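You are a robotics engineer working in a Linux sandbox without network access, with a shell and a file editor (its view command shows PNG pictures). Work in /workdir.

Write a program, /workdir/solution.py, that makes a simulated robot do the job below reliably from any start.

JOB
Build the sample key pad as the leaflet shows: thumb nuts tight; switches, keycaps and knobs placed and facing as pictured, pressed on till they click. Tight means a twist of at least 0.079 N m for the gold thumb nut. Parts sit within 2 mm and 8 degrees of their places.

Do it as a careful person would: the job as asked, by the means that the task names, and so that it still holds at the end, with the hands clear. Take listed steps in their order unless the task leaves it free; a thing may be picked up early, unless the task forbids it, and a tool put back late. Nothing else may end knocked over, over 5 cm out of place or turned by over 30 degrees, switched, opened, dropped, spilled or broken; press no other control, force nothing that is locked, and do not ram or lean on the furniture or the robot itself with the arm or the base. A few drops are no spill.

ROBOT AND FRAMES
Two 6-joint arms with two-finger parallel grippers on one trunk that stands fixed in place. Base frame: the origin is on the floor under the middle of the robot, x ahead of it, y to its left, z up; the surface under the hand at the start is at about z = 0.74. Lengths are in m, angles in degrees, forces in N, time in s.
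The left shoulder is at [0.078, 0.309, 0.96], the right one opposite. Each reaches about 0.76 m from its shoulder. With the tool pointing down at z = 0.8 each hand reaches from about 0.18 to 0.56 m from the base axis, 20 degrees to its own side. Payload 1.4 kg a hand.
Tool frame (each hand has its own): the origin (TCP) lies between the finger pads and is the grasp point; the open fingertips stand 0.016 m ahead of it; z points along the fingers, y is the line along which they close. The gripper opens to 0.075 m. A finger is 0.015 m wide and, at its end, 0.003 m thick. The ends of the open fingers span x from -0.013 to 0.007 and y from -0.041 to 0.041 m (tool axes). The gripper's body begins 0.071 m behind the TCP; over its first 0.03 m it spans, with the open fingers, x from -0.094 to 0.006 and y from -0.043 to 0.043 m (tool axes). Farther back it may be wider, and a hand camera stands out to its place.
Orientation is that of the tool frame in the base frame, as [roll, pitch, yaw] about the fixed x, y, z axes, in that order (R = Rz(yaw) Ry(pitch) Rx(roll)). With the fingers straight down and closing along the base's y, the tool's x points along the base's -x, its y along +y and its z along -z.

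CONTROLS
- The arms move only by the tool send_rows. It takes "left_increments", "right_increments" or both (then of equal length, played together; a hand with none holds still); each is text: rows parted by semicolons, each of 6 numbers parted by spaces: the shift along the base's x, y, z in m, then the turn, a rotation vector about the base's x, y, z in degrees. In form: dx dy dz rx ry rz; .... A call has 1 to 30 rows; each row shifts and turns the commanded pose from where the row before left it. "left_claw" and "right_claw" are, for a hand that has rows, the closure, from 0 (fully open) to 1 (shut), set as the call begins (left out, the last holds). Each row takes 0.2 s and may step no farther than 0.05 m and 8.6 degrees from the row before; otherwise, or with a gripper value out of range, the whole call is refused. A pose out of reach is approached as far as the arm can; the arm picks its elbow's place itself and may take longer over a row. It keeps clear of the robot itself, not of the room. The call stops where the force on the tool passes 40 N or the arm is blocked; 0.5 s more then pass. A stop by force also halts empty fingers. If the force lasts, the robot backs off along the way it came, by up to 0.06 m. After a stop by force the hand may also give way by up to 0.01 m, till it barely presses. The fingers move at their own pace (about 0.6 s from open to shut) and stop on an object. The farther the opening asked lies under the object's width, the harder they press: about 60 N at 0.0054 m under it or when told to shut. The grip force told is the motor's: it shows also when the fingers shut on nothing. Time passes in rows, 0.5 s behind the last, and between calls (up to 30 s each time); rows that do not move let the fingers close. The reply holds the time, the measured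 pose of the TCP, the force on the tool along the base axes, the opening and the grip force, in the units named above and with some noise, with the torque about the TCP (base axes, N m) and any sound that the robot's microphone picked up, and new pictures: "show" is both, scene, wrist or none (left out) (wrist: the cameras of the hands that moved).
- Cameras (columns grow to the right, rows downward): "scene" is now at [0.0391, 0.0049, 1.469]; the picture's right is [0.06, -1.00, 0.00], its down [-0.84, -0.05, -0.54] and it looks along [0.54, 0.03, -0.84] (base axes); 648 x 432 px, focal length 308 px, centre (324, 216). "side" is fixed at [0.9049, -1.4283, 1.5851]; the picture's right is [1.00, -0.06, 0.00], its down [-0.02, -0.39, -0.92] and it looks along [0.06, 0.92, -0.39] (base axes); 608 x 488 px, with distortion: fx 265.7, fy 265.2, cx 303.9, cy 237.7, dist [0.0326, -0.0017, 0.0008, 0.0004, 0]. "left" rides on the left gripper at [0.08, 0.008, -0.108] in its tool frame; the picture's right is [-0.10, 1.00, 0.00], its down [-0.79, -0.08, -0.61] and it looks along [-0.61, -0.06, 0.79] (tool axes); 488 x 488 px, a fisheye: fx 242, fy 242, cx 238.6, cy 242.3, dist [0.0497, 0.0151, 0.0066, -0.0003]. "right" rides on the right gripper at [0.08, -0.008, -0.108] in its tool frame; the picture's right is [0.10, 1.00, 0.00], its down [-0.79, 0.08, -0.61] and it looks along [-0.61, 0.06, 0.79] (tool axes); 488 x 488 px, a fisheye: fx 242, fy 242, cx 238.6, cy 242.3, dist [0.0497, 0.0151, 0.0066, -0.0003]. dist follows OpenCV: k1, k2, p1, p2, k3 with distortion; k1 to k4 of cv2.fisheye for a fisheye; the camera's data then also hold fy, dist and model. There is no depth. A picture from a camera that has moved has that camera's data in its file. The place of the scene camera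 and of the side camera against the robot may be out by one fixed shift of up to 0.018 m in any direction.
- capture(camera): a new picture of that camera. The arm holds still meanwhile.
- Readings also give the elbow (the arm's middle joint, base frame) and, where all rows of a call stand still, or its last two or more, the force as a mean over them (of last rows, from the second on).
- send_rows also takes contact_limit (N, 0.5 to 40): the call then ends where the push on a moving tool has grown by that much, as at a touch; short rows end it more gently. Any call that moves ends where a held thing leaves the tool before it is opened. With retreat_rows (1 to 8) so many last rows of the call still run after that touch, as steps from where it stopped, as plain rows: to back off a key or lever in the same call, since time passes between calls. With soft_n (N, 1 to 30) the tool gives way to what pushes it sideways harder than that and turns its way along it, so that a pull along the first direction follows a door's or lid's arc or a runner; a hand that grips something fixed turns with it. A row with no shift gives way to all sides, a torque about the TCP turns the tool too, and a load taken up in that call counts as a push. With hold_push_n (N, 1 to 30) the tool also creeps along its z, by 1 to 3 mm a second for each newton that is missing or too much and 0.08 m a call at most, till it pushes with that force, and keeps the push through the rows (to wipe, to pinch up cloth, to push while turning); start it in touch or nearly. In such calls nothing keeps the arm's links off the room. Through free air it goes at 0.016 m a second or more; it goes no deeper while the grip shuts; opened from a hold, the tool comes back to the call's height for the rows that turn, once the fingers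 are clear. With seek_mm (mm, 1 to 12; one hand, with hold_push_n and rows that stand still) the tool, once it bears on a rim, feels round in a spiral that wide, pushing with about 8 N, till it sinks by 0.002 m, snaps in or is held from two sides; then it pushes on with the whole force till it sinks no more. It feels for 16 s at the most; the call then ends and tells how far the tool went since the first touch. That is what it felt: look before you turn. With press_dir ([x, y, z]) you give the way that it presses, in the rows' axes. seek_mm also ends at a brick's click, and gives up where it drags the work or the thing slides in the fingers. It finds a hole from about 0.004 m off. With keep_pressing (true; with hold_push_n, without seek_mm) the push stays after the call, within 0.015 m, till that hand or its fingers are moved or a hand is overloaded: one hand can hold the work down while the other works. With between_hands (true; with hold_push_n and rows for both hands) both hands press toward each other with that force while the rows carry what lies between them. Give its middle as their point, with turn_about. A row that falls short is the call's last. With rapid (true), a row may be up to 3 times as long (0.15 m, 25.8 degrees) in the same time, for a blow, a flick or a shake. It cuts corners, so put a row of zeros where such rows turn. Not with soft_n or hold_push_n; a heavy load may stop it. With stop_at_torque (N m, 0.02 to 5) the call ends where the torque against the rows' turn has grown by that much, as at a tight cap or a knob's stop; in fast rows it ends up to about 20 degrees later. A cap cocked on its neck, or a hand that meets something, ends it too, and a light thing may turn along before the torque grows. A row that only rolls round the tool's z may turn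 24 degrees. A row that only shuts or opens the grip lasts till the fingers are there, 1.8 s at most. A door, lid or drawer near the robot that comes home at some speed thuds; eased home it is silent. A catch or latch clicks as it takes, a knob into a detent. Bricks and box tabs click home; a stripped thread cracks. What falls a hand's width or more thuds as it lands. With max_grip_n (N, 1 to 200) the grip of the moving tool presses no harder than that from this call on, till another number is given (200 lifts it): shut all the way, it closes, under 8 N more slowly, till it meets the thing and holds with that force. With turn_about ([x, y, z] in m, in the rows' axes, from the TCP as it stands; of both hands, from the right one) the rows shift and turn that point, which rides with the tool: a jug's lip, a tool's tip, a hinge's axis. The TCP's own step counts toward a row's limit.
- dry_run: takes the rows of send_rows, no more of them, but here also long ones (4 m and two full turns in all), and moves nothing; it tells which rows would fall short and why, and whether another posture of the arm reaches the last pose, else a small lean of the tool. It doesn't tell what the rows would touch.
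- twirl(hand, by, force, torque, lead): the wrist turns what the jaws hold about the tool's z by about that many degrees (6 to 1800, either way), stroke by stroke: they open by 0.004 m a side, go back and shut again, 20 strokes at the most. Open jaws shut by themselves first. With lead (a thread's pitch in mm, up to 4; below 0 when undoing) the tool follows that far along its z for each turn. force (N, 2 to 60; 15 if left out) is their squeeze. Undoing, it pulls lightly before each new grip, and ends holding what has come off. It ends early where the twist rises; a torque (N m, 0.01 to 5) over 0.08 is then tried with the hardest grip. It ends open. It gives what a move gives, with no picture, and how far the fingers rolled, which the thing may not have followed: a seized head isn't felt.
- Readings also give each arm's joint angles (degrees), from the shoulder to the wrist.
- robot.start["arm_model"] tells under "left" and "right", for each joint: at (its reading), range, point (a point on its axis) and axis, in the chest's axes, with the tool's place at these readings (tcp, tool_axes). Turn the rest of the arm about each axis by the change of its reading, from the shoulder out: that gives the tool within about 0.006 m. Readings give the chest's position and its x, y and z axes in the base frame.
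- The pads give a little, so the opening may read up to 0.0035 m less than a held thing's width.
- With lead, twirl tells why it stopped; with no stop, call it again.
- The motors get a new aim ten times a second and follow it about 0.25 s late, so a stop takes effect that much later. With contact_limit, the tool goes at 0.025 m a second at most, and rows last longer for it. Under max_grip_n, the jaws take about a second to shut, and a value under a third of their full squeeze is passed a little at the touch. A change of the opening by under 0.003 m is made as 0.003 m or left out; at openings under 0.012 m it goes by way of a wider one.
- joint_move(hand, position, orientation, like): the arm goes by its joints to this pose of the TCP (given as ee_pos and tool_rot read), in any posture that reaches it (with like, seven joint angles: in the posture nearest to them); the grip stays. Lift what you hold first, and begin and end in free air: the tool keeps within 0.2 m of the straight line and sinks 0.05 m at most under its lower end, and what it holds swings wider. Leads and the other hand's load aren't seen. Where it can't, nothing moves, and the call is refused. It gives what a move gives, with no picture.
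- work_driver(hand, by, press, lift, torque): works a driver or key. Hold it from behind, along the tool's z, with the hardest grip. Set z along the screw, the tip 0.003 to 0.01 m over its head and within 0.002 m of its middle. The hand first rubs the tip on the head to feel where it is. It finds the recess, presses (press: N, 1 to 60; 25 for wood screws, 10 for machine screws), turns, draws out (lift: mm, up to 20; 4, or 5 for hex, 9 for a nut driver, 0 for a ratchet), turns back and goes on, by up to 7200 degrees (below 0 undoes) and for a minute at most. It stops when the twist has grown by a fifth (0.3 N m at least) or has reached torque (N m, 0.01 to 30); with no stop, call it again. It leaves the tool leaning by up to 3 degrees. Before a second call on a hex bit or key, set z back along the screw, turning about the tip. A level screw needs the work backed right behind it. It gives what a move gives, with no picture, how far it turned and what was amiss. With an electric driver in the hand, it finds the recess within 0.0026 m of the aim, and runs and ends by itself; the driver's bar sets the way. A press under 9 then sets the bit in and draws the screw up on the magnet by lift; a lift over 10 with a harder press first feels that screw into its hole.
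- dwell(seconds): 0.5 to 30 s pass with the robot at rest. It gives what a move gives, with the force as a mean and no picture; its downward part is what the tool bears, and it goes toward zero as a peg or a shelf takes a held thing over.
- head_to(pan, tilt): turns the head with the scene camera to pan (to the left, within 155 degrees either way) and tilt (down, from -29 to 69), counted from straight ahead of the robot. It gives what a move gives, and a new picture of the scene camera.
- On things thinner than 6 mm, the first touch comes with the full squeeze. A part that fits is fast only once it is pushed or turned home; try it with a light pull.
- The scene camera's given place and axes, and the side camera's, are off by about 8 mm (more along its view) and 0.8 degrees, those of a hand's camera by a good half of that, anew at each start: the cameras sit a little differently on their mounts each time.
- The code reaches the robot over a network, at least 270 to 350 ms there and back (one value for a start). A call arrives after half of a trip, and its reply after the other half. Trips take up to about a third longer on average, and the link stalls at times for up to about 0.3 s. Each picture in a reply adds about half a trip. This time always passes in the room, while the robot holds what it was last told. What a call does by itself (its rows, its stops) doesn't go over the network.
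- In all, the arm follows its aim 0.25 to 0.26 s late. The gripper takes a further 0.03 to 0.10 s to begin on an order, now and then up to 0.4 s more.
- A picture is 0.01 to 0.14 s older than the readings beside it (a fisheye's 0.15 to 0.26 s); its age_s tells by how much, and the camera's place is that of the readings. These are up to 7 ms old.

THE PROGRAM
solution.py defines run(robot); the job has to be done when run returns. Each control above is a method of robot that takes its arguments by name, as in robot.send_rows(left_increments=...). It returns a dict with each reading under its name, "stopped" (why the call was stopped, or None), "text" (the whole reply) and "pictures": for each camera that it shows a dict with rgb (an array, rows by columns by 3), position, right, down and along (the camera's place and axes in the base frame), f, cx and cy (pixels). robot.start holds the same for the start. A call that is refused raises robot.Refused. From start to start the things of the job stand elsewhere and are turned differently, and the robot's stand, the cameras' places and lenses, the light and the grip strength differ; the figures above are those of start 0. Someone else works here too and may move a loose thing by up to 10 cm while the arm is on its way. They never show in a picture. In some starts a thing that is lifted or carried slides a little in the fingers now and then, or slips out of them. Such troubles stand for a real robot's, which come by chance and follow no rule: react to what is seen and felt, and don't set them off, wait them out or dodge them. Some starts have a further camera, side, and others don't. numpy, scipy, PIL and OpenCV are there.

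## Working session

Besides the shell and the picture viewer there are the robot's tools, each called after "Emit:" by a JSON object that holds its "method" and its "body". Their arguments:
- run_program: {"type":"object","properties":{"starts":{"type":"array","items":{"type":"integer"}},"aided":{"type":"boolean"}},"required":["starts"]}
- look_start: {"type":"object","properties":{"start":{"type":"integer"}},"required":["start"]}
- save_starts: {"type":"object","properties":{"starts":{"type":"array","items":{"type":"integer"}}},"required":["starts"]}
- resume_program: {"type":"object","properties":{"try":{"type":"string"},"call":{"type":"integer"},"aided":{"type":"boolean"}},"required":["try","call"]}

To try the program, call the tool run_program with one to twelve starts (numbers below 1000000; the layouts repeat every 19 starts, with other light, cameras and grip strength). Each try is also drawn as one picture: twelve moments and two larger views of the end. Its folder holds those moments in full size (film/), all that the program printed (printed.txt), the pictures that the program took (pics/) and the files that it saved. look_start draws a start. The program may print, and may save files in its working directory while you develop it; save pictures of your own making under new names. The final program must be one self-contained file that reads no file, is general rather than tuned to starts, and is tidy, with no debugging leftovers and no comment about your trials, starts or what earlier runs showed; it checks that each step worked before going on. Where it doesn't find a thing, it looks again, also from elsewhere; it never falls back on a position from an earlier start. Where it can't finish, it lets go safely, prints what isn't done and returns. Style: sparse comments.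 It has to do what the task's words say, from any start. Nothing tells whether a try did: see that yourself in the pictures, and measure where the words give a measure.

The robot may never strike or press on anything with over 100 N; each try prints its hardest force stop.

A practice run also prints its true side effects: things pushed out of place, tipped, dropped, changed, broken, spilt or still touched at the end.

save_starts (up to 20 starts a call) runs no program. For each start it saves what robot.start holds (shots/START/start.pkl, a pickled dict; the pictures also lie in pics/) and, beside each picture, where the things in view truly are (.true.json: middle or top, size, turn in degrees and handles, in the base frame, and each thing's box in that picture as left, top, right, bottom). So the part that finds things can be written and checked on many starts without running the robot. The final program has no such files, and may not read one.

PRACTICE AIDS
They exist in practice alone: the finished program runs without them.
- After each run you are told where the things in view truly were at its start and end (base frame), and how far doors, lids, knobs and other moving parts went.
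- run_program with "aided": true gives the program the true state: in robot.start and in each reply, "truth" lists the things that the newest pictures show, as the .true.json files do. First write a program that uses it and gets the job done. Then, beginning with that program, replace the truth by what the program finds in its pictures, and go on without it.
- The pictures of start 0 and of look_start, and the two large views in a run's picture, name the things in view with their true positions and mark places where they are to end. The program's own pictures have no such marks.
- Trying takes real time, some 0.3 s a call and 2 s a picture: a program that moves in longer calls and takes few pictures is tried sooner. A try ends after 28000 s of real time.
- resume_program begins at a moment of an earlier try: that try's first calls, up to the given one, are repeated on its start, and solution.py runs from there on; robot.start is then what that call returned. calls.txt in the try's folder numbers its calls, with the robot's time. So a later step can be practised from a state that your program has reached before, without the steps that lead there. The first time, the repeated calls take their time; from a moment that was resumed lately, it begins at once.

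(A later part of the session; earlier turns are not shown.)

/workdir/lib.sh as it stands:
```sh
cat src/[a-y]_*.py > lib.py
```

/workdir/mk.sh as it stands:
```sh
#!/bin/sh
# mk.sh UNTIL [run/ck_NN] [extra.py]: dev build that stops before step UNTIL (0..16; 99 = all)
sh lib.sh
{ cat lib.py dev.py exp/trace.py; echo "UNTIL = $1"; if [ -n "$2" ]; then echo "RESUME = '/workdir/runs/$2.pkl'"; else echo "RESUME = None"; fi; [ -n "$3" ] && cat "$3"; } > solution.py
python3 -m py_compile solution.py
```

```bash
cd /workdir && cat src/d_arm.py src/e_world.py
```

```text
# ---------------------------------------------------------------- arms

JOINTS = [0, 1, 3, 4, 5, 6]
DOWN = np.diag([-1., 1., -1.])
TIP = np.array([2, 0, 16]) * MM
OPEN = 0.075
BODY = np.array([[-44, 0, -165], [85, 0, -110], [-94, 45, -70], [-94, -45, -70], [0, 70, -70], [0, -70, -70]]) * MM
CAL_SIGMA = np.r_[np.radians([1.5, 1.5, 2, 4, 2, 2.5]), np.radians([3, 3, 5]), [3 * MM] * 3, np.radians([.5] * 3)]
LAG = np.radians([.2, .6, .33, .15, .37, .33])
STIFFNESS = np.array([80., 80, 80, 10, 10, 10])


def facing(heading, pitch=0, roll=0):
    """Fingers down, the camera behind them as seen along the heading; pitch swings them forward."""
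    return rz(heading) @ ry(-pitch) @ rx(roll) @ DOWN


class Stuck(Exception):
    """A step did not work out."""


class Arm:
    """Joint angles are as read; tool and camera poses are the true ones, by the calibration."""

    def __init__(self, robot, side):
        self.robot, self.side, self.sign = robot, side, 1 if side == 'left' else -1
        start = robot.start
        model, chest = start['arm_model'][side], np.array(start['chest position'])
        self.home, self.limits = np.radians(model['at'])[JOINTS], np.radians(model['range'])[JOINTS]
        self.pivots, self.axes = np.array(model['point'])[JOINTS] + chest, unit(np.array(model['axis'])[JOINTS])
        self.flange = pose(model['tcp'] + chest, Rotation.from_matrix(np.transpose(model['tool_axes'])).as_matrix())
        self.read(start)
        self.mount = inv(self.chain(self.q)[0]) @ View(start['pictures'][side]).told
        self.grip = inv(self.mount)
        self.cal = np.zeros(15)
        self.held = self.hold = None
        self.stopped = False
        self.believe(self.q)

    def chain(self, q):
        R, t, pivots, axes = np.eye(3), np.zeros(3), np.zeros((6, 3)), np.zeros((6, 3))
        for j in range(6):
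            pivots[j], axes[j] = R @ self.pivots[j] + t, R @ self.axes[j]
            R = R @ turn(self.axes[j] * (q[j] - self.home[j]))
            t = pivots[j] - R @ self.pivots[j]
        return pose(t, R) @ self.flange, pivots, axes

    def levers(self, q):
        """How gravity loads the shoulder, the elbow and the wrist."""
        T, pivots, axes = self.chain(q)
        return np.cross(axes[1:4], carry(T, [-.03, 0, -.1]) - pivots[1:4])[:, 2] + [.3, .2, 0]

    def bent(self, q, levers=None):
        return q + self.cal[:6] + np.r_[0, self.cal[6:9] * (self.levers(q) if levers is None else levers), 0, 0]

    def camera(self, q):
        return nudge(self.chain(self.bent(q))[0] @ self.mount, self.cal[9:])

    def tool(self, q=None):
        return self.camera(self.q if q is None else q) @ self.grip

    def nominal(self, T, q):
        """Joint angles near q that put the uncalibrated tool at T, or None."""
        q = q.copy()
        for _ in range(25):
            now, pivots, axes = self.chain(q)
            error = np.r_[T[:3, 3] - now[:3, 3], rotvec(T[:3, :3] @ now[:3, :3].T)]
            if np.abs(error).max() < 1e-6:
                return q
            J = np.vstack([np.cross(axes, now[:3, 3] - pivots).T, axes.T])
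            step = np.linalg.solve(J.T @ J + 1e-7 * np.eye(6), J.T @ error)
            q += step * min(1, .5 / np.abs(step).max())
            q[2] = max(q[2], np.radians(16))
        return None

    def solve(self, T, seed=None):
        """Joint angles that put the true tool at T, or None."""
        goal = T @ inv(nudge(self.mount, self.cal[9:]) @ self.grip)
        if seed is None:
            wrist = carry(goal, BODY[0]) - self.pivots[0]
            heading = np.arctan2(wrist[1], wrist[0])
            local = turn(-heading * UP) @ goal[:3, :3]
            roll = np.arctan2(local[1, 0], local[1, 1])
            seed = np.r_[-self.sign * heading, np.radians([40, 70, 55, 90]), self.sign * -roll]
        bent = self.nominal(goal, seed)
        if bent is None:
            return None
        q = bent - self.cal[:6]
        for _ in range(2):
            q = q + bent - self.bent(q)
        return q

    def slack(self, q):
        """Degrees to the nearest joint limit or to the stretched elbow."""
        return np.degrees(min((q - self.limits[:, 0]).min(), (self.limits[:, 1] - q).min(), q[2] - np.radians(18)))

    def may_reach(self, T):
        """Whether the hand at T is clear of the bench and the stand, and not plainly too far off or turned too far."""
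        body = carry(T, BODY)
        wrist = body[0] - self.pivots[0]
        at_stand = (body[:, 0] < np.where(BODY[:, 0] > 0, .21, .195)) & (body[:, 2] < .9)
        return body[:, 2].min() > TABLE + .021 and not at_stand.any() and \
            np.hypot(*wrist[:2]) < .615 and unit(wrist[:2]) @ unit(T[1::-1, 1] * [1, -1]) > -.8

    def reaches(self, T, margin=5):
        """The joint angles for T if it is safely within reach."""
        q = self.solve(T) if self.may_reach(T) else None
        return q if q is not None and self.slack(q) > margin else None

    def read(self, reply):
        self.reply, name = reply, self.side + '_'
        q = np.radians(reply[name + 'joint angles'])[JOINTS]
        T, pivots, axes = self.chain(q)
        R = Rotation.from_euler('xyz', reply[name + 'tool_rot'], degrees=True).as_matrix()
        J = np.vstack([np.cross(axes, T[:3, 3] - pivots).T * 15, axes.T, np.eye(6)])
        error = np.r_[(reply[name + 'ee_pos'] - T[:3, 3]) * 15, rotvec(R @ T[:3, :3].T), np.zeros(6)]
        self.q = q + np.linalg.lstsq(J, error, rcond=None)[0]
        self.width, self.force = reply[name + 'width'], np.array(reply[name + 'ft_force'])

    def send(self, commands, claw=None, **options):
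        """Play joint-space commands as rows. Returns the text of the replies."""
        rows, text, pace = [], '', 3 if options.get('rapid') else 1
        for q in commands:
            T = self.chain(q)[0]
            while True:
                step = np.r_[(T - self.aim)[:3, 3], np.degrees(rotvec(T[:3, :3] @ self.aim[:3, :3].T))]
                n = int(max(np.linalg.norm(step[:3]) / .048, np.linalg.norm(step[3:]) / 8.4) / pace) + 1
                step = np.r_[(step[:3] / n).round(4), (step[3:] / n).round(2)]  # the robot keeps no more digits
                self.aim = pose(self.aim[:3, 3] + step[:3], turn(np.radians(step[3:])) @ self.aim[:3, :3])
                rows.append(' '.join('%.4f' % v for v in step))
                if n == 1:
                    break
        self.command = commands[-1].copy()
        if claw is not None:
            options[self.side + '_claw'] = float(np.clip(1 - claw / OPEN, 0, 1))
        for k in range(0, len(rows), 30):
            options[self.side + '_increments'] = ';'.join(rows[k:k + 30])
            self.read(self.robot.send_rows(**options))
            text += self.reply['text']
            self.stopped = bool(self.reply['stopped']) or 'out of reach' in text
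            if self.stopped:
                self.resync()
                break
        return text

    def believe(self, command):
        self.command, self.aim = command.copy(), self.chain(command)[0]

    def resync(self):
        """A stop leaves the commanded pose unknown: command the present one outright."""
        q, T = self.q, self.chain(self.q)[0]
        angles = Rotation.from_matrix(T[:3, :3]).as_euler('xyz', degrees=True)
        try:
            self.read(self.robot.joint_move(hand=self.side, position=T[:3, 3].round(4).tolist(),
                                            orientation=angles.round(2).tolist(),
                                            like=np.degrees(np.insert(q, 2, 0)).round(1).tolist()))
        except self.robot.Refused:
            pass
        self.believe(q)

    def path(self, q, T, step):
        """Joint angles on a way from q to T that does not dip under the straight line; fast ones ease in and out."""
        goal = self.solve(T)
        if goal is None or self.slack(goal) < 0:
            raise Stuck('the %s arm cannot reach there' % self.side)
        now, far = self.tool(q), np.degrees(np.abs(goal - q).max())
        d = offset(now, T)
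        fast = step > .01
        n = int((1 + .3 * fast) * max(np.linalg.norm(d[:3]) / step, far / 7)) + 1 + fast
        shares, way = np.arange(1, n) / n, []
        for s in (1 - np.cos(np.pi * shares)) / 2 if fast else shares:
            between = q + s * (goal - q)
            S = nudge(now, s * d) if far < 25 else self.tool(between)
            S[2, 3] = max(S[2, 3], now[2, 3] + s * (T[2, 3] - now[2, 3]))
            better = self.solve(S, between)
            way.append(between if better is None or self.slack(better) < 0 else better)
        return way + [goal]

    def lead(self, way):
        """Commands that run ahead of the way by what friction holds each joint back."""
        commands, last, play = [], self.q, np.zeros(6)
        for q in way:
            play = np.clip(play + (q - last) / np.radians(.25), -1, 1)
            commands.append(q + play * LAG)
            if self.held and self.held.spec.weight:
                commands[-1] -= self.load(q, carry(self.tool(q), self.hold[:3, 3]), self.held.spec.weight)
            last = q
        return commands

    def go(self, *poses, step=.04, **options):
        """Move through the poses. Returns the text of the replies."""
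        way = [self.q]
        for T in poses:
            way += self.path(way[-1], T, step)
        commands = self.lead(way[1:])
        text = self.send(commands + commands[-1:], **options)
        if self.stopped:
            raise Stuck('the %s arm was stopped on its way' % self.side)
        if step > .01 and np.abs(self.q - way[-1]).max() > np.radians(1.5):
            self.read(self.robot.dwell(seconds=.5))
        return text

    def load(self, q, point, force):
        """What to add to the command q for the soft joints to push down at the point with this force."""
        _, pivots, axes = self.chain(self.bent(q))
        return np.cross(axes, point - pivots)[:, 2] * -force / STIFFNESS

    def press(self, point, force):
        """Bear down from where the hand stands. Returns the text of the reply."""
        dq = self.load(self.q, point, force)
        goal = self.q + dq + LAG * [0, 1, 1, 0, 0, 0] * np.sign(dq)
        return self.send([self.command + s * (goal - self.command) for s in (.25, .5, .75, 1, 1, 1)])

    def spin(self, start, axis, first, last, push, step, wait=0, **options):
        """Turn the tool, which stood at start, about the upright through axis, pushing down."""
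        way = [self.q]
        for angle in np.linspace(first, last, int(abs(last - first) / step) + 2)[1:]:
            q = self.solve(pose(axis, rz(angle)) @ pose(-axis) @ start, way[-1])
            if q is None or self.slack(q) < 0:
                raise Stuck('the %s wrist cannot turn there' % self.side)
            way.append(q)
        commands = [c + self.load(c, axis, push) for c in self.lead(way[1:])]
        return self.send([self.q] * wait + commands, **options)

    def bearing(self, point):
        return np.degrees(np.arctan2(*(point[:2] - self.pivots[0, :2])[::-1]))

    def viewpoint(self, point, swing, lean=0, height=.23):
        """A pose within reach that has the point in the clear part of the picture, or None."""
        bearing = self.bearing(point)
        for more in range(0, 50, 5):
            R = rz(bearing) @ ry(-lean - more) @ facing(swing * self.sign)
            sight = R @ unit([-.17, 0, 1])
            T = pose(point + sight * height / sight[2] - R @ self.mount[:3, 3], R)
            if self.reaches(T) is not None:
                return T
        return None

    def above(self, T, height):
        """T raised to the height, and drawn in toward the shoulder as far as need be."""
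        S = lifted(T, max(0, height - T[2, 3]))
        inward = unit((self.pivots[0] - T[:3, 3]) * [1, 1, 0])
        for k in range(12):
            if self.reaches(pose(k * .01 * inward) @ S, 2) is not None:
                return pose(k * .01 * inward) @ S
        return S

    def jaws(self, width, force=200):
        self.send([self.q] * 2, claw=width, max_grip_n=force)

    def dropped(self):
        return self.held is not None and self.width < (self.held.spec.width - 4.5) * MM

    def snap(self):
        view = View(self.robot.capture(camera=self.side)['pictures'][self.side])
        view.arm, view.q = self, self.q
        view.hand = moved(hand_shape(self.width).solids, self.grip)
        return view

    def steady_snap(self):
        """A picture taken once the hand has stopped swaying and nothing in sight moves."""
        view = self.snap()
        for _ in range(5):
            last, view = view, self.snap()
            a, b = (cv2.GaussianBlur(v.rgb.mean(2), (0, 0), 1.2) for v in (last, view))
            if np.percentile(np.abs(a / a.mean() - b / b.mean()), 99.8) < .3:
                break
        return view

    def find_fingers(self, views):
        """Where the open fingers are in the camera's frame."""
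        shape, sigma = hand_shape(self.width, edges=True), spread(4, .05)
        tips = Shape().add(shape)
        keep = shape.points[:, 2] > 13 * MM
        for name in ('points', 'along', 'face1', 'face2', 'smooth'):
            setattr(tips, name, np.repeat(getattr(shape, name)[keep], 2, 0))
        tips.solids = []
        shape.add(tips)
        fits = sorted((v.locate(shape, inv(self.mount), sigma, [], 6) for v in views), key=lambda f: -f.quality)
        good = [offset(inv(self.mount), f.T) for f in fits if f.quality > fits[0].quality - .1]
        self.grip = nudge(inv(self.mount), np.median(good, 0))
        for view in views:
            view.hand = moved(hand_shape(self.width).solids, self.grip)


# ---------------------------------------------------------------- calibration

FLAT = spread(1000, .1, 1000, height=.1)
STANDING = spread(1000, .2, 1000, height=.7)
LOOSE = spread(1000, 1000)
PICTURE_SLOP = spread(.5, .1)


class Landmark:
    """A thing at rest: its pose, and what is known of that without looking."""

    def __init__(self, T, sigma):
        self.T, self.prior, self.sigma = T, T.copy(), sigma


def lever_arms(T, pivots, axes):
    """How a thing at T seems to move, in its own axes, when the camera turns about each axis."""
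    return -np.vstack([(np.cross(axes, T[:3, 3] - pivots) @ T[:3, :3]).T, (axes @ T[:3, :3]).T])


class Calibration:
    """Fits both arms' joint errors and camera mounts, and the landmarks, to all sightings."""

    def __init__(self, arms):
        self.arms, self.sightings = arms, []

    def add(self, view, mark, fit):
        eye = inv(fit.T)
        J = np.c_[np.eye(6)[:, :3], lever_arms(np.eye(4), np.tile(eye[:3, 3], (3, 1)), np.eye(3))]
        slop = (J * PICTURE_SLOP ** 2) @ J.T + np.diag(spread(.2, .3, .1) ** 2)
        weight = fit.info @ np.linalg.inv(np.eye(6) + slop @ fit.info)
        self.sightings.append((view.arm, view.q, view.arm.levers(view.q), mark, fit.T, weight))

    def solve(self, rounds=2, scale=12):
        marks = list({id(s[3]): s[3] for s in self.sightings}.values())
        slot = {id(m): 30 + 6 * k + np.arange(6) for k, m in enumerate(marks)}
        slot.update({id(a): 15 * k + np.arange(15) for k, a in enumerate(self.arms)})
        for _ in range(rounds):
            sigma = np.concatenate([CAL_SIGMA] * 2 + [m.sigma for m in marks])
            H = np.diag(1 / sigma ** 2)
            g = -np.concatenate([a.cal for a in self.arms] + [offset(m.prior, m.T) for m in marks]) / sigma ** 2
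            self.misfit = []
            for arm, q, levers, mark, seen, weight in self.sightings:
                flange, pivots, axes = arm.chain(arm.bent(q, levers))
                eye = nudge(flange @ arm.mount, arm.cal[9:])
                by_joint = lever_arms(mark.T, pivots, axes)
                J = np.c_[by_joint, by_joint[:, 1:4] * levers,
                          np.vstack([-mark.T[:3, :3].T @ eye[:3, :3], np.zeros((3, 3))]),
                          lever_arms(mark.T, np.tile(eye[:3, 3], (3, 1)), eye[:3, :3].T), np.eye(6)]
                error = offset(mark.T, eye @ seen)
                self.misfit.append(error @ weight @ error)
                W = weight / (1 + self.misfit[-1] / scale)
                i = np.r_[slot[id(arm)], slot[id(mark)]]
                H[np.ix_(i, i)] += J.T @ W @ J
                g[i] += J.T @ W @ error
            step = np.linalg.solve(H, g)
            for arm in self.arms:
                arm.cal += step[slot[id(arm)]]
            for mark in marks:
                mark.T = nudge(mark.T, step[slot[id(mark)]])
```

```bash
cd /workdir && cat src/f_things.py src/g_bench.py src/z_run.py exp/trace.py
```

```text
# ---------------------------------------------------------------- the parts

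ARROW = np.array([[0, -3.4], [1, 0], [0, 3.4]])
SYMBOLS = dict(white=[ARROW * [-4.5, 1] + [x, 0] for x in (0, 4.3)], green=[ARROW * [6.8, 1] - [2.9, 0]],
               orange=[square(2.5, 6.8, x) for x in (-1.95, 1.95)],
               grey=[ARROW * [5.9, 1] - [3.6, 0], square(2, 6.8, 2.7)])
SWITCHES, CAPS = ('red', 'brown', 'blue', 'yellow'), ('white', 'green', 'orange', 'grey')
FACE = np.stack(np.meshgrid(*[np.linspace(-5.5, 5.5, 23)] * 2), -1)
# In mm: the heights of its middle, of the fingertips on it and of its top, and its width where it is gripped.
# In degrees: the turn between grips, and the tilts at which it can lie. In N: its weight.
Kind = namedtuple('Kind', 'middle tips top width period rests weight')
KINDS = dict(base=Kind(7, 2.5, DECK, 50, 180, [0], 5.7), board=Kind(5, 2.2, BOARD_THICK, 12, 90, [0], .3),
             plate=Kind(3, .5, PLATE_THICK, 46, 180, [0], .6), nut=Kind(7.5, 4.5, 13.8, 13.5, 15, [0, 90, 180], 0),
             switch=Kind(7.5, 6.5, 10.8, 15.4, 90, [0, 76, 90, 145], 0),
             cap=Kind(5.5, 3.5, 10.5, 18, 90, [0, 90, 180], 0), knob=Kind(8, 5, 16, 18, 15, [0, 90, 180], 0))
GRIP_SPOTS = dict(base=(0, -20, 20), board=SHAFTS, plate=(0, -20, 20))


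def upright(T, z=TABLE):
    return pose([T[0, 3], T[1, 3], z], rz(yaw_of(T)))


def colours(view, T, points):
    """The picture's colours at points of a thing (mm), and whether the hand leaves each in sight."""
    X = carry(T, np.asarray(points, float) * MM)
    uv = view.project(X)
    shown = view.inside(uv) & ~hidden(view.hand, X, MM)
    return view.sample(view.rgb, uv[:, None])[:, 0], shown


def label_side(view, T):
    """Above zero if the base's white label shows where this pose has it, below if it shows opposite."""
    spots = np.array([[x, -22, DECK] for x in range(-72, -25, 4)])
    (a, seen_a), (b, seen_b) = (colours(view, T, spots * [s, s, 1]) for s in (1, -1))
    white = [np.median(c[s, 2] / (c[s, 0] + 1)) > .6 if s.sum() > 2 else None for c, s in ((a, seen_a), (b, seen_b))]
    return sum(sign * (2 * w - 1) for sign, w in zip((1, -1), white) if w is not None)


def symbol(colour):
    image = np.zeros((89, 89), np.float32)
    for outline in SYMBOLS[colour]:
        cv2.fillConvexPoly(image, (outline * 8 + 44).round().astype(np.int32), -1 if colour == 'white' else 1)
    return cv2.GaussianBlur(image, (0, 0), 5)[::4, ::4].ravel()


class Thing:
    """A part. T is where it lies (None if unknown or in a hand); seat is its place on the base, once fitted."""

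    def __init__(self, kind, colour=None):
        self.kind, self.colour, self.name = kind, colour, (colour + ' ' if colour else '') + kind
        self.shape, self.spec, self.long = SHAPES[kind], KINDS[kind], kind in LENGTHS
        self.corners, self.middle = self.shape.corners(), self.spec.middle * MM * UP
        self.outline = self.shape.points[::7 if self.long else 12]
        self.opening = (self.spec.width + (16 if self.spec.width > 20 else 12)) * MM
        self.T = self.mark = self.seat = None
        self.missed, self.decoys = [], []

    @property
    def place(self):
        return carry(self.T, self.middle)

    @property
    def tipped(self):
        return not self.long and tilt_of(self.T) > 30

    def rests(self, T):
        self.T = T
        if self.kind in ('board', 'plate') or self.tipped:
            self.mark = Landmark(T, LOOSE)
        else:
            self.mark = Landmark(upright(T), FLAT if self.long else STANDING)

    def lying(self, point, R):
        """The pose with this turn in which it lies at the point."""
        return pose(point - [*(R @ self.middle)[:2], (self.corners @ R[2]).min()], R)

    def seen(self, view, fit):
        """Its pose by a fit. A picture hardly tells how far off a small part is, but that lies on the bench."""
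        T = view.eye @ fit.T
        ray = unit(carry(T, self.middle) - view.eye[:3, 3])
        low = TABLE - carry(T, self.corners)[:, 2].min()
        return T if self.long else pose(ray * low * ray[2] / (ray[2] ** 2 + .06)) @ T

    def judge(self, plan, fit):
        """How well a fit bears out this small part. Turns a keycap's fit the way its symbol points."""
        view = plan.view
        inner = (self.corners[::1 + len(self.corners) // 30] - self.middle) / MM
        c, shown = colours(view, fit.T, self.middle / MM + np.vstack([inner * s for s in (.4, .6, .75)]))
        if shown.mean() < .5 or fit.count < 20:
            return 0
        t = tint((np.median(c[shown], 0) + 4) / plan.bench)
        score = fit.quality - .02 * unlike(t, self.colour)
        if self.kind == 'switch':
            return score - .3 * (min(SWITCHES, key=lambda colour: unlike(t, colour)) != self.colour)
        if tilt_of(plan.eye @ fit.T) > 30 or unit(inv(fit.T)[:3, 3])[2] < .42:
            return score - .04
        face = np.dstack([FACE, np.full((23, 23), self.spec.top)]).reshape(-1, 3)
        c, shown = colours(view, fit.T, face * ([1, 1, 1] if self.kind == 'cap' else [.7, .7, 1]))
        if shown.mean() < .8:
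            return 0
        light = np.log(c[:, 2] + 10)
        if self.kind != 'cap':
            return score + .1 - min(.5, 2.5 * light[shown].std())
        turns = [np.rot90(np.arange(23 * 23).reshape(23, 23), -k).ravel() for k in range(4)]
        match = [np.corrcoef(light[shown], symbol(self.colour)[i][shown])[0, 1]
                 for i in turns[:2 if self.colour == 'orange' else 4]]
        fit.T = fit.T @ pose(R=rz(90 * np.argmax(match)))
        return score + .8 * (np.nan_to_num(max(match)) - .8)

    def identify(self, plan, point, tilts):
        """The score and the fit of this small part near the point, however it is turned."""
        fits = []
        for tilt in tilts:
            sigma = spread(3, 7) if tilt else spread(3, .3, 8, 1.5)
            for yaw in range(0, 360, 20) if tilt % 180 else range(0, self.spec.period, 23):
                T = inv(plan.eye) @ self.lying(point, rz(yaw) @ ry(tilt))
                fit = plan.view.locate(self.shape, T, sigma, plan.view.hand, 1 if tilt else 2)
                fits.append((self.judge(plan, fit), fit))
        return max(fits, key=lambda f: f[0])

    def grips(self, T):
        """The tool poses, in its own frame, in which to grip it when it lies at T; each with a cost."""
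        tipped = not self.long and tilt_of(T) > 30
        middle, level = self.middle, np.eye(4)
        if tipped:
            place = carry(T, self.middle)
            middle = (place[2] - TABLE) * UP
            level = inv(T) @ pose(place - middle, rz(yaw_of(T @ pose(R=rz(90))) - 90))
        spots, wide = GRIP_SPOTS.get(self.kind, [0]), self.spec.width > 20
        for x, heading, pitch, roll in product(spots, range(0, 360, 180 if tipped else self.spec.period),
                                               (0, 15, 30, 42, 50, -15, -30), (0, -7, 7) if wide else [0]):
            for twist in (0, -15, 15, -30, 30) if self.kind in ('switch', 'cap') and pitch > 40 and not tipped else [0]:
                R = facing(heading + twist, pitch, roll)
                low = (self.spec.tips if self.long or not (pitch or tipped) else 2.5) * MM
                low -= min(R[2, 0] * corner for corner in (4.5 * MM, -7.3 * MM))
                tip = middle + [x * MM, 0, 0] + R[:, 2] * (low - middle[2]) / R[2, 2]
                cost = .3 * abs(pitch) + 20 * (pitch > 45) + .5 * abs(x - spots[0]) + 4 * abs(roll) + abs(twist)
                yield cost, level @ pose(tip - R @ TIP, R)

    def squared(self, G):
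        """The grip G once the shutting fingers have turned the part square to them."""
        askew = np.degrees(np.arctan2(G[1, 1], G[0, 1]))
        return pose(R=rz(round(askew / self.spec.period) * self.spec.period - askew)) @ G if self.spec.period == 90 else G

    def raised(self, P, height):
        """The tool pose P, drawn back off it."""
        return pose(height * (self.T[:3, 2] if self.long else UP)) @ P


# ---------------------------------------------------------------- finding things

SURVEY = [(.40, .32, .91, 0, 0, 0), (.52, .38, .91, 0, 15, 0), (.56, .22, .91, -10, 25, 0),
          (.50, .04, .90, -80, 0, 20), (.36, -.02, .89, -80, 0, 0), (.38, .12, .89, -10, 0, -10)]
GOOD = .62


def hand_points(width):
    """Points on the fingers, on the gripper's body and on its camera, in the tool frame."""
    rings = ((16, -5.3, 2.7), (8, -11.4, 4.2), (0, -17.4, 5.6), (-11, -25.6, 7.6), (-30, -32.7, 14.8), (-50, -58, 22))
    fingers = [(x, side * (width / MM / 2 + out), z) for z, far, thick in rings
               for x in np.linspace(far, 6.5, 5) for out in (0, thick) for side in (-1, 1)]
    body = list(product(range(-94, 10, 17), range(-45, 46, 15), [-71]))
    return np.array(fingers + body + list(product((45, 65, 85), (-25, 0, 25), (-95, -125)))) * MM


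class Bench:
    """What is known of the bench, and the looking and moving about that tell it."""

    def __init__(self, robot):
        self.arms, self.ready = [Arm(robot, 'left'), Arm(robot, 'right')], []
        self.calibration = Calibration(self.arms)
        self.base, self.board, self.plate = self.long = [Thing(kind) for kind in LENGTHS]
        self.small = [Thing('cap', c) for c in CAPS] + [Thing('switch', c) for c in SWITCHES] + \
            [Thing(*kind) for kind in (('nut', 'gold'), ('knob', 'silver')) * 2]
        self.tops = np.where(GRID[..., 0] < .18, .13, .08).astype(np.float32)

    def lying_about(self, but=None):
        return [t for t in self.long + self.small if t.T is not None and t is not but]

    def solids(self, view, things):
        return [s for t in things for s in moved(t.shape.solids, inv(view.eye) @ t.T)]

    def heights(self, but=None):
        """How high things stand over each cell: the parts as known, all else as carved out of the pictures."""
        for thing in self.lying_about():
            if not thing.long or abs(thing.T[2, 3] - TABLE) < .004 and tilt_of(thing.T) < 3:
                self.tops[footprint(carry(thing.T, thing.corners), .008 if thing.long else .011)] = 0
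        parts = np.zeros_like(self.tops)
        bodies = [carry(t.T, s[2]) for t in self.lying_about(but) for s in t.shape.solids]
        for V in sorted(bodies, key=lambda V: V[:, 2].max()):
            cv2.fillConvexPoly(parts, grid_hull(V), max(V[:, 2].max() - TABLE, .002))
        own = but is not None and but.T is not None and footprint(carry(but.T, but.corners), .004)
        return np.maximum(parts, np.where(own, np.float32(0), self.tops))

    def travel(self, arm, T, claw=None):
        """Up, across and down to T, no higher than what is on the way calls for. The other arm makes room."""
        self.park(self.arms[arm is self.arms[0]])
        self.cross(arm, T, claw)

    def cross(self, arm, T, claw=None):
        tops = TABLE + cv2.dilate(self.heights(), disc(.01))
        points = hand_points(max(arm.width, claw or 0))
        if arm.held:
            points = np.vstack([points, carry(arm.hold, arm.held.outline)])
        for attempt in range(3):
            now, way = arm.tool(), [T]
            if np.hypot(*(T - now)[:2, 3]) > .015 or np.linalg.norm(offset(now, T)[3:]) > .15:
                for level in TABLE + np.arange(.04, .2, .012):
                    a, b = arm.above(now, level), arm.above(T, level)
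                    start = arm.solve(a, arm.q)
                    X = np.array([carry(arm.tool(q), points) for q in arm.path(arm.q if start is None else start, b, .03)])
                    if (X[..., 2] - tops[cells(X)]).min() > .012:
                        break
                way = [S for S, end in ((a, now), (b, T)) if not close(S, end, 2, 1)] + way
            try:
                return arm.go(*way, step=.04 / (1 + attempt), claw=claw)
            except Stuck:
                if attempt == 2 or not arm.stopped or arm.dropped():
                    raise

    def park(self, arm):
        T = pose([.26, arm.sign * .42, .97], facing(arm.sign * 20))
        if np.linalg.norm((arm.tool() - T)[:3, 3]) > .04:
            self.cross(arm, T)

    def tour(self, arm):
        views = []
        for x, y, z, heading, pitch, roll in SURVEY:
            T = pose([x, y * arm.sign, z], facing(heading * arm.sign, pitch, roll * arm.sign))
            if arm.reaches(T) is not None:
                self.travel(arm, T, None if arm.held else OPEN)
                views.append(arm.steady_snap())
        return views

    def look(self, arm, point, swing=0, lean=0, height=.23):
        """A list with a picture of the point, or none if the arm has no such view of it."""
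        T = arm.viewpoint(point, swing, lean, height)
        if T is None:
            return []
        self.travel(arm, T, None if arm.held else OPEN)
        return [arm.steady_snap()]

    def spot_long(self, view, thing):
        """The best fit of a long part anywhere in the picture, or None."""
        bare = thing is self.base and self.board.seat is None
        kinds = LENGTHS if thing is self.base and not bare else [thing.kind]
        poses = [T for T in Plan(view).long_parts(*kinds) if not bare or label_side(view, T) >= 0]
        for rolls in ([0], [-30, -15, 15, 30])[:2 - (thing is self.base)]:
            fits = [view.locate(thing.shape, T @ pose(R=rx(roll)), spread(4, 5, 3, 4 if len(kinds) == 1 else 10), view.hand)
                    for T in poses for roll in rolls]
            fits = [f for f in fits if f.quality > (GOOD if len(kinds) == 1 else .5)
                    and (not bare or label_side(view, f.T) > 0)]
            if fits:
                return max(fits, key=lambda f: f.quality)
        return None

    def spot_small(self, views, things, least=GOOD, reach=.38, tipped=False):
        """Look for these small parts at the spots of their colours, nearest first."""
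        spots, tried = [], []
        for view in views:
            plan = Plan(view, 7 * MM, self.solids(view, [t for t in self.long if t.T is not None]))
            spots += [(np.linalg.norm(point - plan.eye[:3, 3]), strength, plan, colour, point)
                      for colour in {t.colour for t in things} for strength, point in plan.blobs(colour, least < GOOD)]
        for far, _, plan, colour, point in sorted(spots, key=lambda s: s[0] - .3 * s[1]):
            thing = next((t for t in things if t.colour == colour and t.T is None), None)
            if thing is None or far > reach or sum(c == colour and apart(p, point) < .012 for c, p in tried) > 1:
                continue
            others = [t.place for t in self.small if t.T is not None]
            if any(apart(p, point) < .01 for p in others + thing.decoys) or len(tried) > (12 if tipped else 150):
                continue
            tried.append((colour, point))
            score, fit = thing.identify(plan, point, thing.spec.rests if tipped else [0])
            T = thing.seen(plan.view, fit)
            if score > least - .06 * (thing.kind == 'switch') and all(apart(p, T[:3, 3]) > .012 for p in others):
                thing.rests(T)

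    def recalibrate(self, rounds=2, scale=12):
        self.calibration.solve(rounds, scale)
        for thing in self.lying_about():
            thing.T = thing.mark.T

    def calibrate(self, views, gate):
        """Find the long parts in the pictures and fit the arms' errors to them. One off by the gate has been moved."""
        things, seen = [t for t in self.long if t.seat is None], set()
        for view in views:
            for thing in things:
                fit = self.spot_long(view, thing)
                if fit:
                    if thing.T is None or not close(thing.T, view.eye @ fit.T, gate, 15):
                        thing.rests(view.eye @ fit.T)
                    self.calibration.add(view, thing.mark, fit)
                    seen.add((view, thing))
        for scale in (1e4, 300):
            self.recalibrate(2, scale)
        for sigma in (spread(4, 1.5), spread(2, .7)):
            for view, thing in product(views, things):
                if thing.T is not None and (view, thing) not in seen:
                    fit = view.locate(thing.shape, inv(view.eye) @ thing.T, sigma, view.hand)
                    if fit.quality > GOOD and fit.count > 100:
                        self.calibration.add(view, thing.mark, fit)
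                        seen.add((view, thing))
            self.recalibrate(3)

    def survey(self, views):
        """Find the small parts in the pictures, fit the arms' errors to them too, and map what else stands about."""
        seen = set()
        for sigma in (spread(4, .5, 5, 2), spread(2, .3, 4, 1)):
            self.spot_small(views, [t for t in self.small if t.T is None and t.seat is None])
            for view, thing in product(views, self.lying_about()):
                if not thing.long and (view, thing) not in seen and np.linalg.norm(thing.place - view.eye[:3, 3]) < .3:
                    fit = view.locate(thing.shape, inv(view.eye) @ thing.T, sigma, view.hand, 2)
                    if fit.quality > .55 and fit.count > 60:
                        self.calibration.add(view, thing.mark, fit)
                        seen.add((view, thing))
            self.recalibrate(3)
        self.map(views)

    def map(self, views):
        for view in views:
            Plan(view).carve(self.tops, self.solids(view, self.lying_about()))

    def hunt(self, thing, views):
        """Look more closely at the patches of a long part's colour till it is found. Returns the new pictures."""
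        extra, tried = [], []
        patches = [(c, v.arm) for v in views for c in Plan(v).patches(thing.kind) if 250 < len(c) < 3500]
        for patch, arm in sorted(patches, key=lambda p: abs(len(p[0]) - 2100)):
            point = np.r_[patch.mean(0), TABLE]
            if sum(apart(point, p) < .06 for p in tried) < 2 and len(tried) < 8:
                tried.append(point)
                extra += self.look(arm, point, (0, -60)[len(tried) % 2], height=.26)
                if extra and self.spot_long(extra[-1], thing):
                    break
        return extra

    def get_bearings(self, arm):
        """Look over this arm's side of the bench and calibrate the arm on what lies there."""
        views = self.tour(arm)
        arm.find_fingers(views)
        for thing in self.long:
            if thing.T is None and thing.seat is None and not any(self.spot_long(v, thing) for v in views):
                views += self.hunt(thing, views)
        self.calibrate(views, 55)
        looks = [(self.plate, -80, 0), (self.plate, 30, 25), (self.board, 60, 0), (self.board, -50, 20),
                 (self.base, 70, 15), (self.base, 0, -10), (self.base, -70, 0), (self.base, -30, 25)]
        near = [v for thing, swing, lean in looks if thing.T is not None and apart(thing.place, arm.pivots[0]) < .66
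                for v in self.look(arm, thing.place, swing, lean, .19)]
        self.calibrate(near, 30)
        arm.find_fingers(views + near)
        self.survey(views + near)
        self.ready.append(arm)

    def spot(self, views, thing, thorough):
        """Whether a thing that was lost shows in these pictures."""
        self.map(views)
        for view in views:
            fit = thing.long and self.spot_long(view, thing)
            if fit:
                thing.rests(view.eye @ fit.T)
        for least, tipped in ((GOOD, False), (GOOD, True), (.5, False), (.5, True))[:4 if thorough else 2]:
            if thing.T is None and not thing.long:
                self.spot_small(views, [thing], least, .4, tipped)
        return thing.T is not None

    def search(self, thing, last=None):
        """Find a thing: near where it was last, else anywhere on the bench, and again from other sides."""
        thing.T = None
        arms = [arm for arm in self.ready if arm.held] or self.ready
        if last is not None:
            arm = min(arms, key=lambda arm: apart(arm.pivots[0], last))
            for swing, height in ((0, .22), (70, .26), (-70, .26)):
                if self.spot(self.look(arm, last, swing, 0, height), thing, False):
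                    return
        for arm in arms:
            views = self.tour(arm)
            if self.spot(views + (self.hunt(thing, views) if thing.long else []), thing, False):
                return
        for arm, x in product(arms, (.3, .47, .64)):
            views = [v for y in (.44, .26, .08) for v in self.look(arm, np.array([x, y * arm.sign, TABLE]), 60 - 200 * y)]
            if self.spot(views, thing, True):
                return
        raise Stuck('cannot find the ' + thing.name)

    def see(self, view, thing, sigma):
        """A fit of the thing near where it is believed to be."""
        near = [t for t in self.lying_about(thing) if t.long or apart(t.place, thing.place) < .12]
        if thing.tipped or thing in (self.board, self.plate):
            sigma = np.r_[[sigma[0]] * 3, [sigma[5]] * 3]
        return view.locate(thing.shape, inv(view.eye) @ thing.T, sigma, view.hand + self.solids(view, near))

    def confirm(self, arm, thing):
        """Look at the thing under the hand till a picture bears out the one before. Returns whether it is there."""
        for misses in range(4):
            view = arm.snap()
            fit = self.see(view, thing, spread(4, .4, 3 if thing.long else 6, 1.5))
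            score = fit.quality
            if not thing.long:
                plan = Plan(view)
                score = thing.judge(plan, fit)
                for tilts in ([0], thing.spec.rests[1:])[:misses]:
                    if score < .55:
                        score, fit = max((score, fit), thing.identify(plan, thing.place * [1, 1, 0] + TABLE * UP, tilts),
                                         key=lambda f: f[0])
            if score > .5 - .04 * misses:
                T = thing.seen(view, fit)
                if close(thing.T, T, 4, 6):
                    if not close(thing.mark.T, T, 7, 8):
                        thing.rests(T)
                    self.calibration.add(view, thing.mark, fit)
                    self.recalibrate(1)
                    thing.T = thing.seen(view, fit)
                    return True
                thing.T = T
        return False


def run(robot):
    job = Job(robot)
    try:
        job.build()
    except (Stuck, robot.Refused) as trouble:
        print('Stopped:', trouble)
        print('Not done:', ', '.join((colour + ' ' if colour else '') + kind for kind, colour, _ in job.steps))
    job.finish()


def mmdeg(d):
    return np.r_[d[:3] / MM, np.degrees(d[3:])].round(1)


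def trace(cls, name, after=None, before=None):
    old = getattr(cls, name)

    def new(self, *a, **k):
        b = before(self, *a, **k) if before else None
        r = old(self, *a, **k)
        if after:
            after(self, r, b, *a, **k)
        return r
    setattr(cls, name, new)


def desc(arm, P):
    h = yaw_of(P @ pose(R=rz(90))) - 90
    return '%s at %s swing %d tilt %d' % (arm.side, (P[:3, 3] / MM).round(), wrap(h - arm.bearing(P[:3, 3])), np.degrees(np.arccos(-P[2, 2])))


def true_of(thing):
    key = {'base': 'pad base', 'board': 'pad board', 'plate': 'switch plate'}.get(thing.kind) or thing.colour
    ts = [t for t in REC.truth or [] if key in t['name'] and (thing.long or thing.kind.replace('cap', 'keycap') in t['name'])]
    return [(t['centre'], t['yaw'], t['tilt']) for t in ts]


trace(Job, 'step', before=lambda s, *a: say('=== STEP', *a))
trace(Job, 'get_bearings', lambda s, r, b, arm: say('bearings', arm.side, np.degrees(arm.cal[:6]), 'missing', [t.name for t in s.long + s.small if t.T is None and t.seat is None],
                                                    'sightings', len(s.calibration.sightings), 'misfit', np.percentile(s.calibration.misfit, [50, 90])))
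trace(Job, 'site', lambda s, r, b: say('site', r[0][:2, 3], yaw_of(r[0]), [t.name for t in r[1]]))
trace(Job, 'plan', lambda s, r, b, t, g: say('plan', t.name, 'tilt %d' % tilt_of(t.T), desc(r[0], t.T @ r[1]), 'clash %d' % s.clash_meter(t)(t.T @ r[1]), 'direct' if r[2] is None else 'via ' + desc(r[0], r[2] @ r[1])))
trace(Job, 'confirm', lambda s, r, b, arm, t: say('  confirm', t.name, r, 'pics', REC.n - b[1], 'q %.2f' % VIEWS[-1]['fits'][-1][3], 'moved', mmdeg(offset(b[0], t.T))), lambda s, arm, t: (t.T, REC.n))
trace(Job, 'grip', before=lambda s, arm, t, G: say('  grip miss', ((carry(t.T @ G, TIP) - carry(arm.tool(), TIP)) / MM).round(1), 'q %.2f' % VIEWS[-1]['fits'][-1][3]),
      after=lambda s, r, b, arm, t, G: say('  grip', r, 'w %.1f' % (arm.width / MM), *(['off', mmdeg(offset(np.eye(4), arm.hold @ t.squared(G)))] if r else [])))
trace(Job, 'see_held', lambda s, r, b, v: say('    held q', ['%.2f' % f[3] for f in v.fits[-2:]], mmdeg(offset(b, v.arm.hold))), lambda s, v: v.arm.hold)
trace(Job, 'see_pad', lambda s, r, b, v, *a: say('    pad', r and ('q %.2f' % r.quality, mmdeg(offset(s.base.T, v.eye @ r.T)))))
trace(Job, 'sight', lambda s, r, b, arm, seat, **k: say('  sight', k, 'layer', mmdeg(offset(s.base.T @ seat, r))[[0, 1, 5]], 'part', mmdeg(offset(r, arm.tool() @ arm.hold))))
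trace(Job, 'peck', lambda s, r, b, arm, T, shift, rim, *a: say('  peck aim', shift.round(1), 'landed', r[0].round(1), 'over rim %.1f' % (r[1] - rim), 'Fz %.1f' % arm.force[2]))
trace(Arm, 'press', lambda s, r, b, p, f: say('  press', f, 'Fz %.1f' % s.force[2], 'moved', ((s.tool() - b)[:3, 3] / MM).round(1)), lambda s, *a: s.tool())
trace(Arm, 'spin', lambda s, r, b, st, ax, a0, a1, *a, **k: a1 < a0 and say('  spin %d %d' % (a0, a1), 'lag %.1f' % np.degrees(s.command[5] - s.q[5]), 'Tz', s.reply[s.side + '_ft_torque'][2], 'w %.1f' % (s.width / MM), 'at', ((s.tool() - st)[:3, 3] / MM).round(1)))
trace(Job, 'put', lambda s, r, b, arm, T: say('  put', b.name, mmdeg(offset(T, b.T))), lambda s, arm, T: arm.held)
trace(Job, 'search', lambda s, r, b, t, *a: say('  found', t.name, t.place, 'tilt %d' % tilt_of(t.T), true_of(t)), lambda s, t, *a: say('  SEARCH', t.name))
trace(Job, 'check', lambda s, r, b, arm, t, seat: say('  checked', t.name, 'q %.2f' % VIEWS[-1]['fits'][-1][3], mmdeg(offset(*VIEWS[-1]['fits'][-1][1:3])), true_of(t), true_of(s.base)))
_init = Stuck.__init__
Stuck.__init__ = lambda s, m: (_init(s, m), say('  STUCK', m))[0]
_recover = Job.recover
LAST = [None]


def recover(self):
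    if len(self.steps) != LAST[0]:
        LAST[0] = len(self.steps)
        checkpoint(self, '%02d' % (15 - len(self.steps)))
        if 15 - len(self.steps) >= UNTIL:
            raise KeyboardInterrupt
    _recover(self)


Job.recover = recover


def main(robot):
    job = restore(RESUME) if RESUME else Job(robot)
    try:
        try:
            job.build()
        except (Stuck, robot.Refused) as trouble:
            print('Stopped:', trouble, job.steps[0])
            say('STOPPED', trouble)
        job.finish()
    except KeyboardInterrupt:
        pass


def run(robot):
    dev_run(robot, main)
```

```bash
cd /workdir && sh mk.sh 9 035_start0/ck_05
```

```text
(no output)
```

Emit:
{"method": "resume_program", "body": {"try": "035_start0", "call": 262, "aided": true}}

```text
start 0: the program ran to its end; ended at 1048 s after 244 calls; force stops 0; side effects: none; picture: runs/036_start0/film.png
truly, at the start (base frame, m): key pad base middle [0.454, 0.014, 0.755], turned -9.0 degrees; key pad board middle [0.417, 0.297, 0.752], turned -115.0 degrees; switch plate middle [0.582, 0.289, 0.758], turned -89.0 degrees; gold thumb nut middle [0.418, -0.159, 0.747], turned 106.0 degrees; plain silver knob middle [0.54, -0.168, 0.748], turned -33.0 degrees; gold thumb nut middle [0.605, -0.203, 0.747], turned -24.0 degrees; plain silver knob middle [0.396, -0.222, 0.748], turned -45.0 degrees; red key switch middle [0.69, -0.264, 0.748], turned -80.0 degrees; brown key switch middle [0.584, -0.06, 0.748], turned 172.0 degrees; blue key switch middle [0.351, -0.207, 0.748], turned 69.0 degrees; yellow key switch middle [0.682, -0.153, 0.748], turned 113.0 degrees; white back keycap middle [0.667, 0.056, 0.745], turned 68.0 degrees; green play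 keycap middle [0.518, 0.192, 0.745], turned -55.0 degrees; orange pause keycap middle [0.607, 0.101, 0.745], turned -157.0 degrees; grey skip keycap middle [0.485, -0.274, 0.745], turned 59.0 degrees; corroded grey battery middle [0.61, -0.46, 0.766], turned -90.0 degrees
truly, at the end (base frame, m): key pad base middle [0.301, -0.005, 0.755], turned -89.0 degrees; key pad board middle [0.3, -0.005, 0.766], turned -89.0 degrees; switch plate middle [0.3, -0.004, 0.76], turned -89.0 degrees; gold thumb nut middle [0.299, 0.08, 0.77], turned -115.0 degrees; plain silver knob middle [0.54, -0.168, 0.748], turned -33.0 degrees; gold thumb nut middle [0.302, -0.09, 0.77], turned 102.0 degrees; plain silver knob middle [0.396, -0.222, 0.748], turned -45.0 degrees; red key switch middle [0.299, 0.054, 0.766], turned -89.0 degrees; brown key switch middle [0.3, 0.035, 0.766], turned 1.0 degrees; blue key switch middle [0.3, 0.016, 0.766], turned -180.0 degrees; yellow key switch middle [0.682, -0.153, 0.748], turned 113.0 degrees; white back keycap middle [0.667, 0.056, 0.745], turned 68.0 degrees; green play keycap middle [0.518, 0.192, 0.745], turned -55.0 degrees; orange pause keycap middle [0.607, 0.101, 0.745], turned -157.0 degrees; grey skip keycap middle [0.485, -0.274, 0.745], turned 59.0 degrees; battery cover middle [0.495, -0.665, 0.82], turned -90.0 degrees
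Stopped: no hand can get at the yellow switch ('switch', 'yellow', -0.8499999999999943)
calls 506 pictures 116 sim 1047.9 real 557
```

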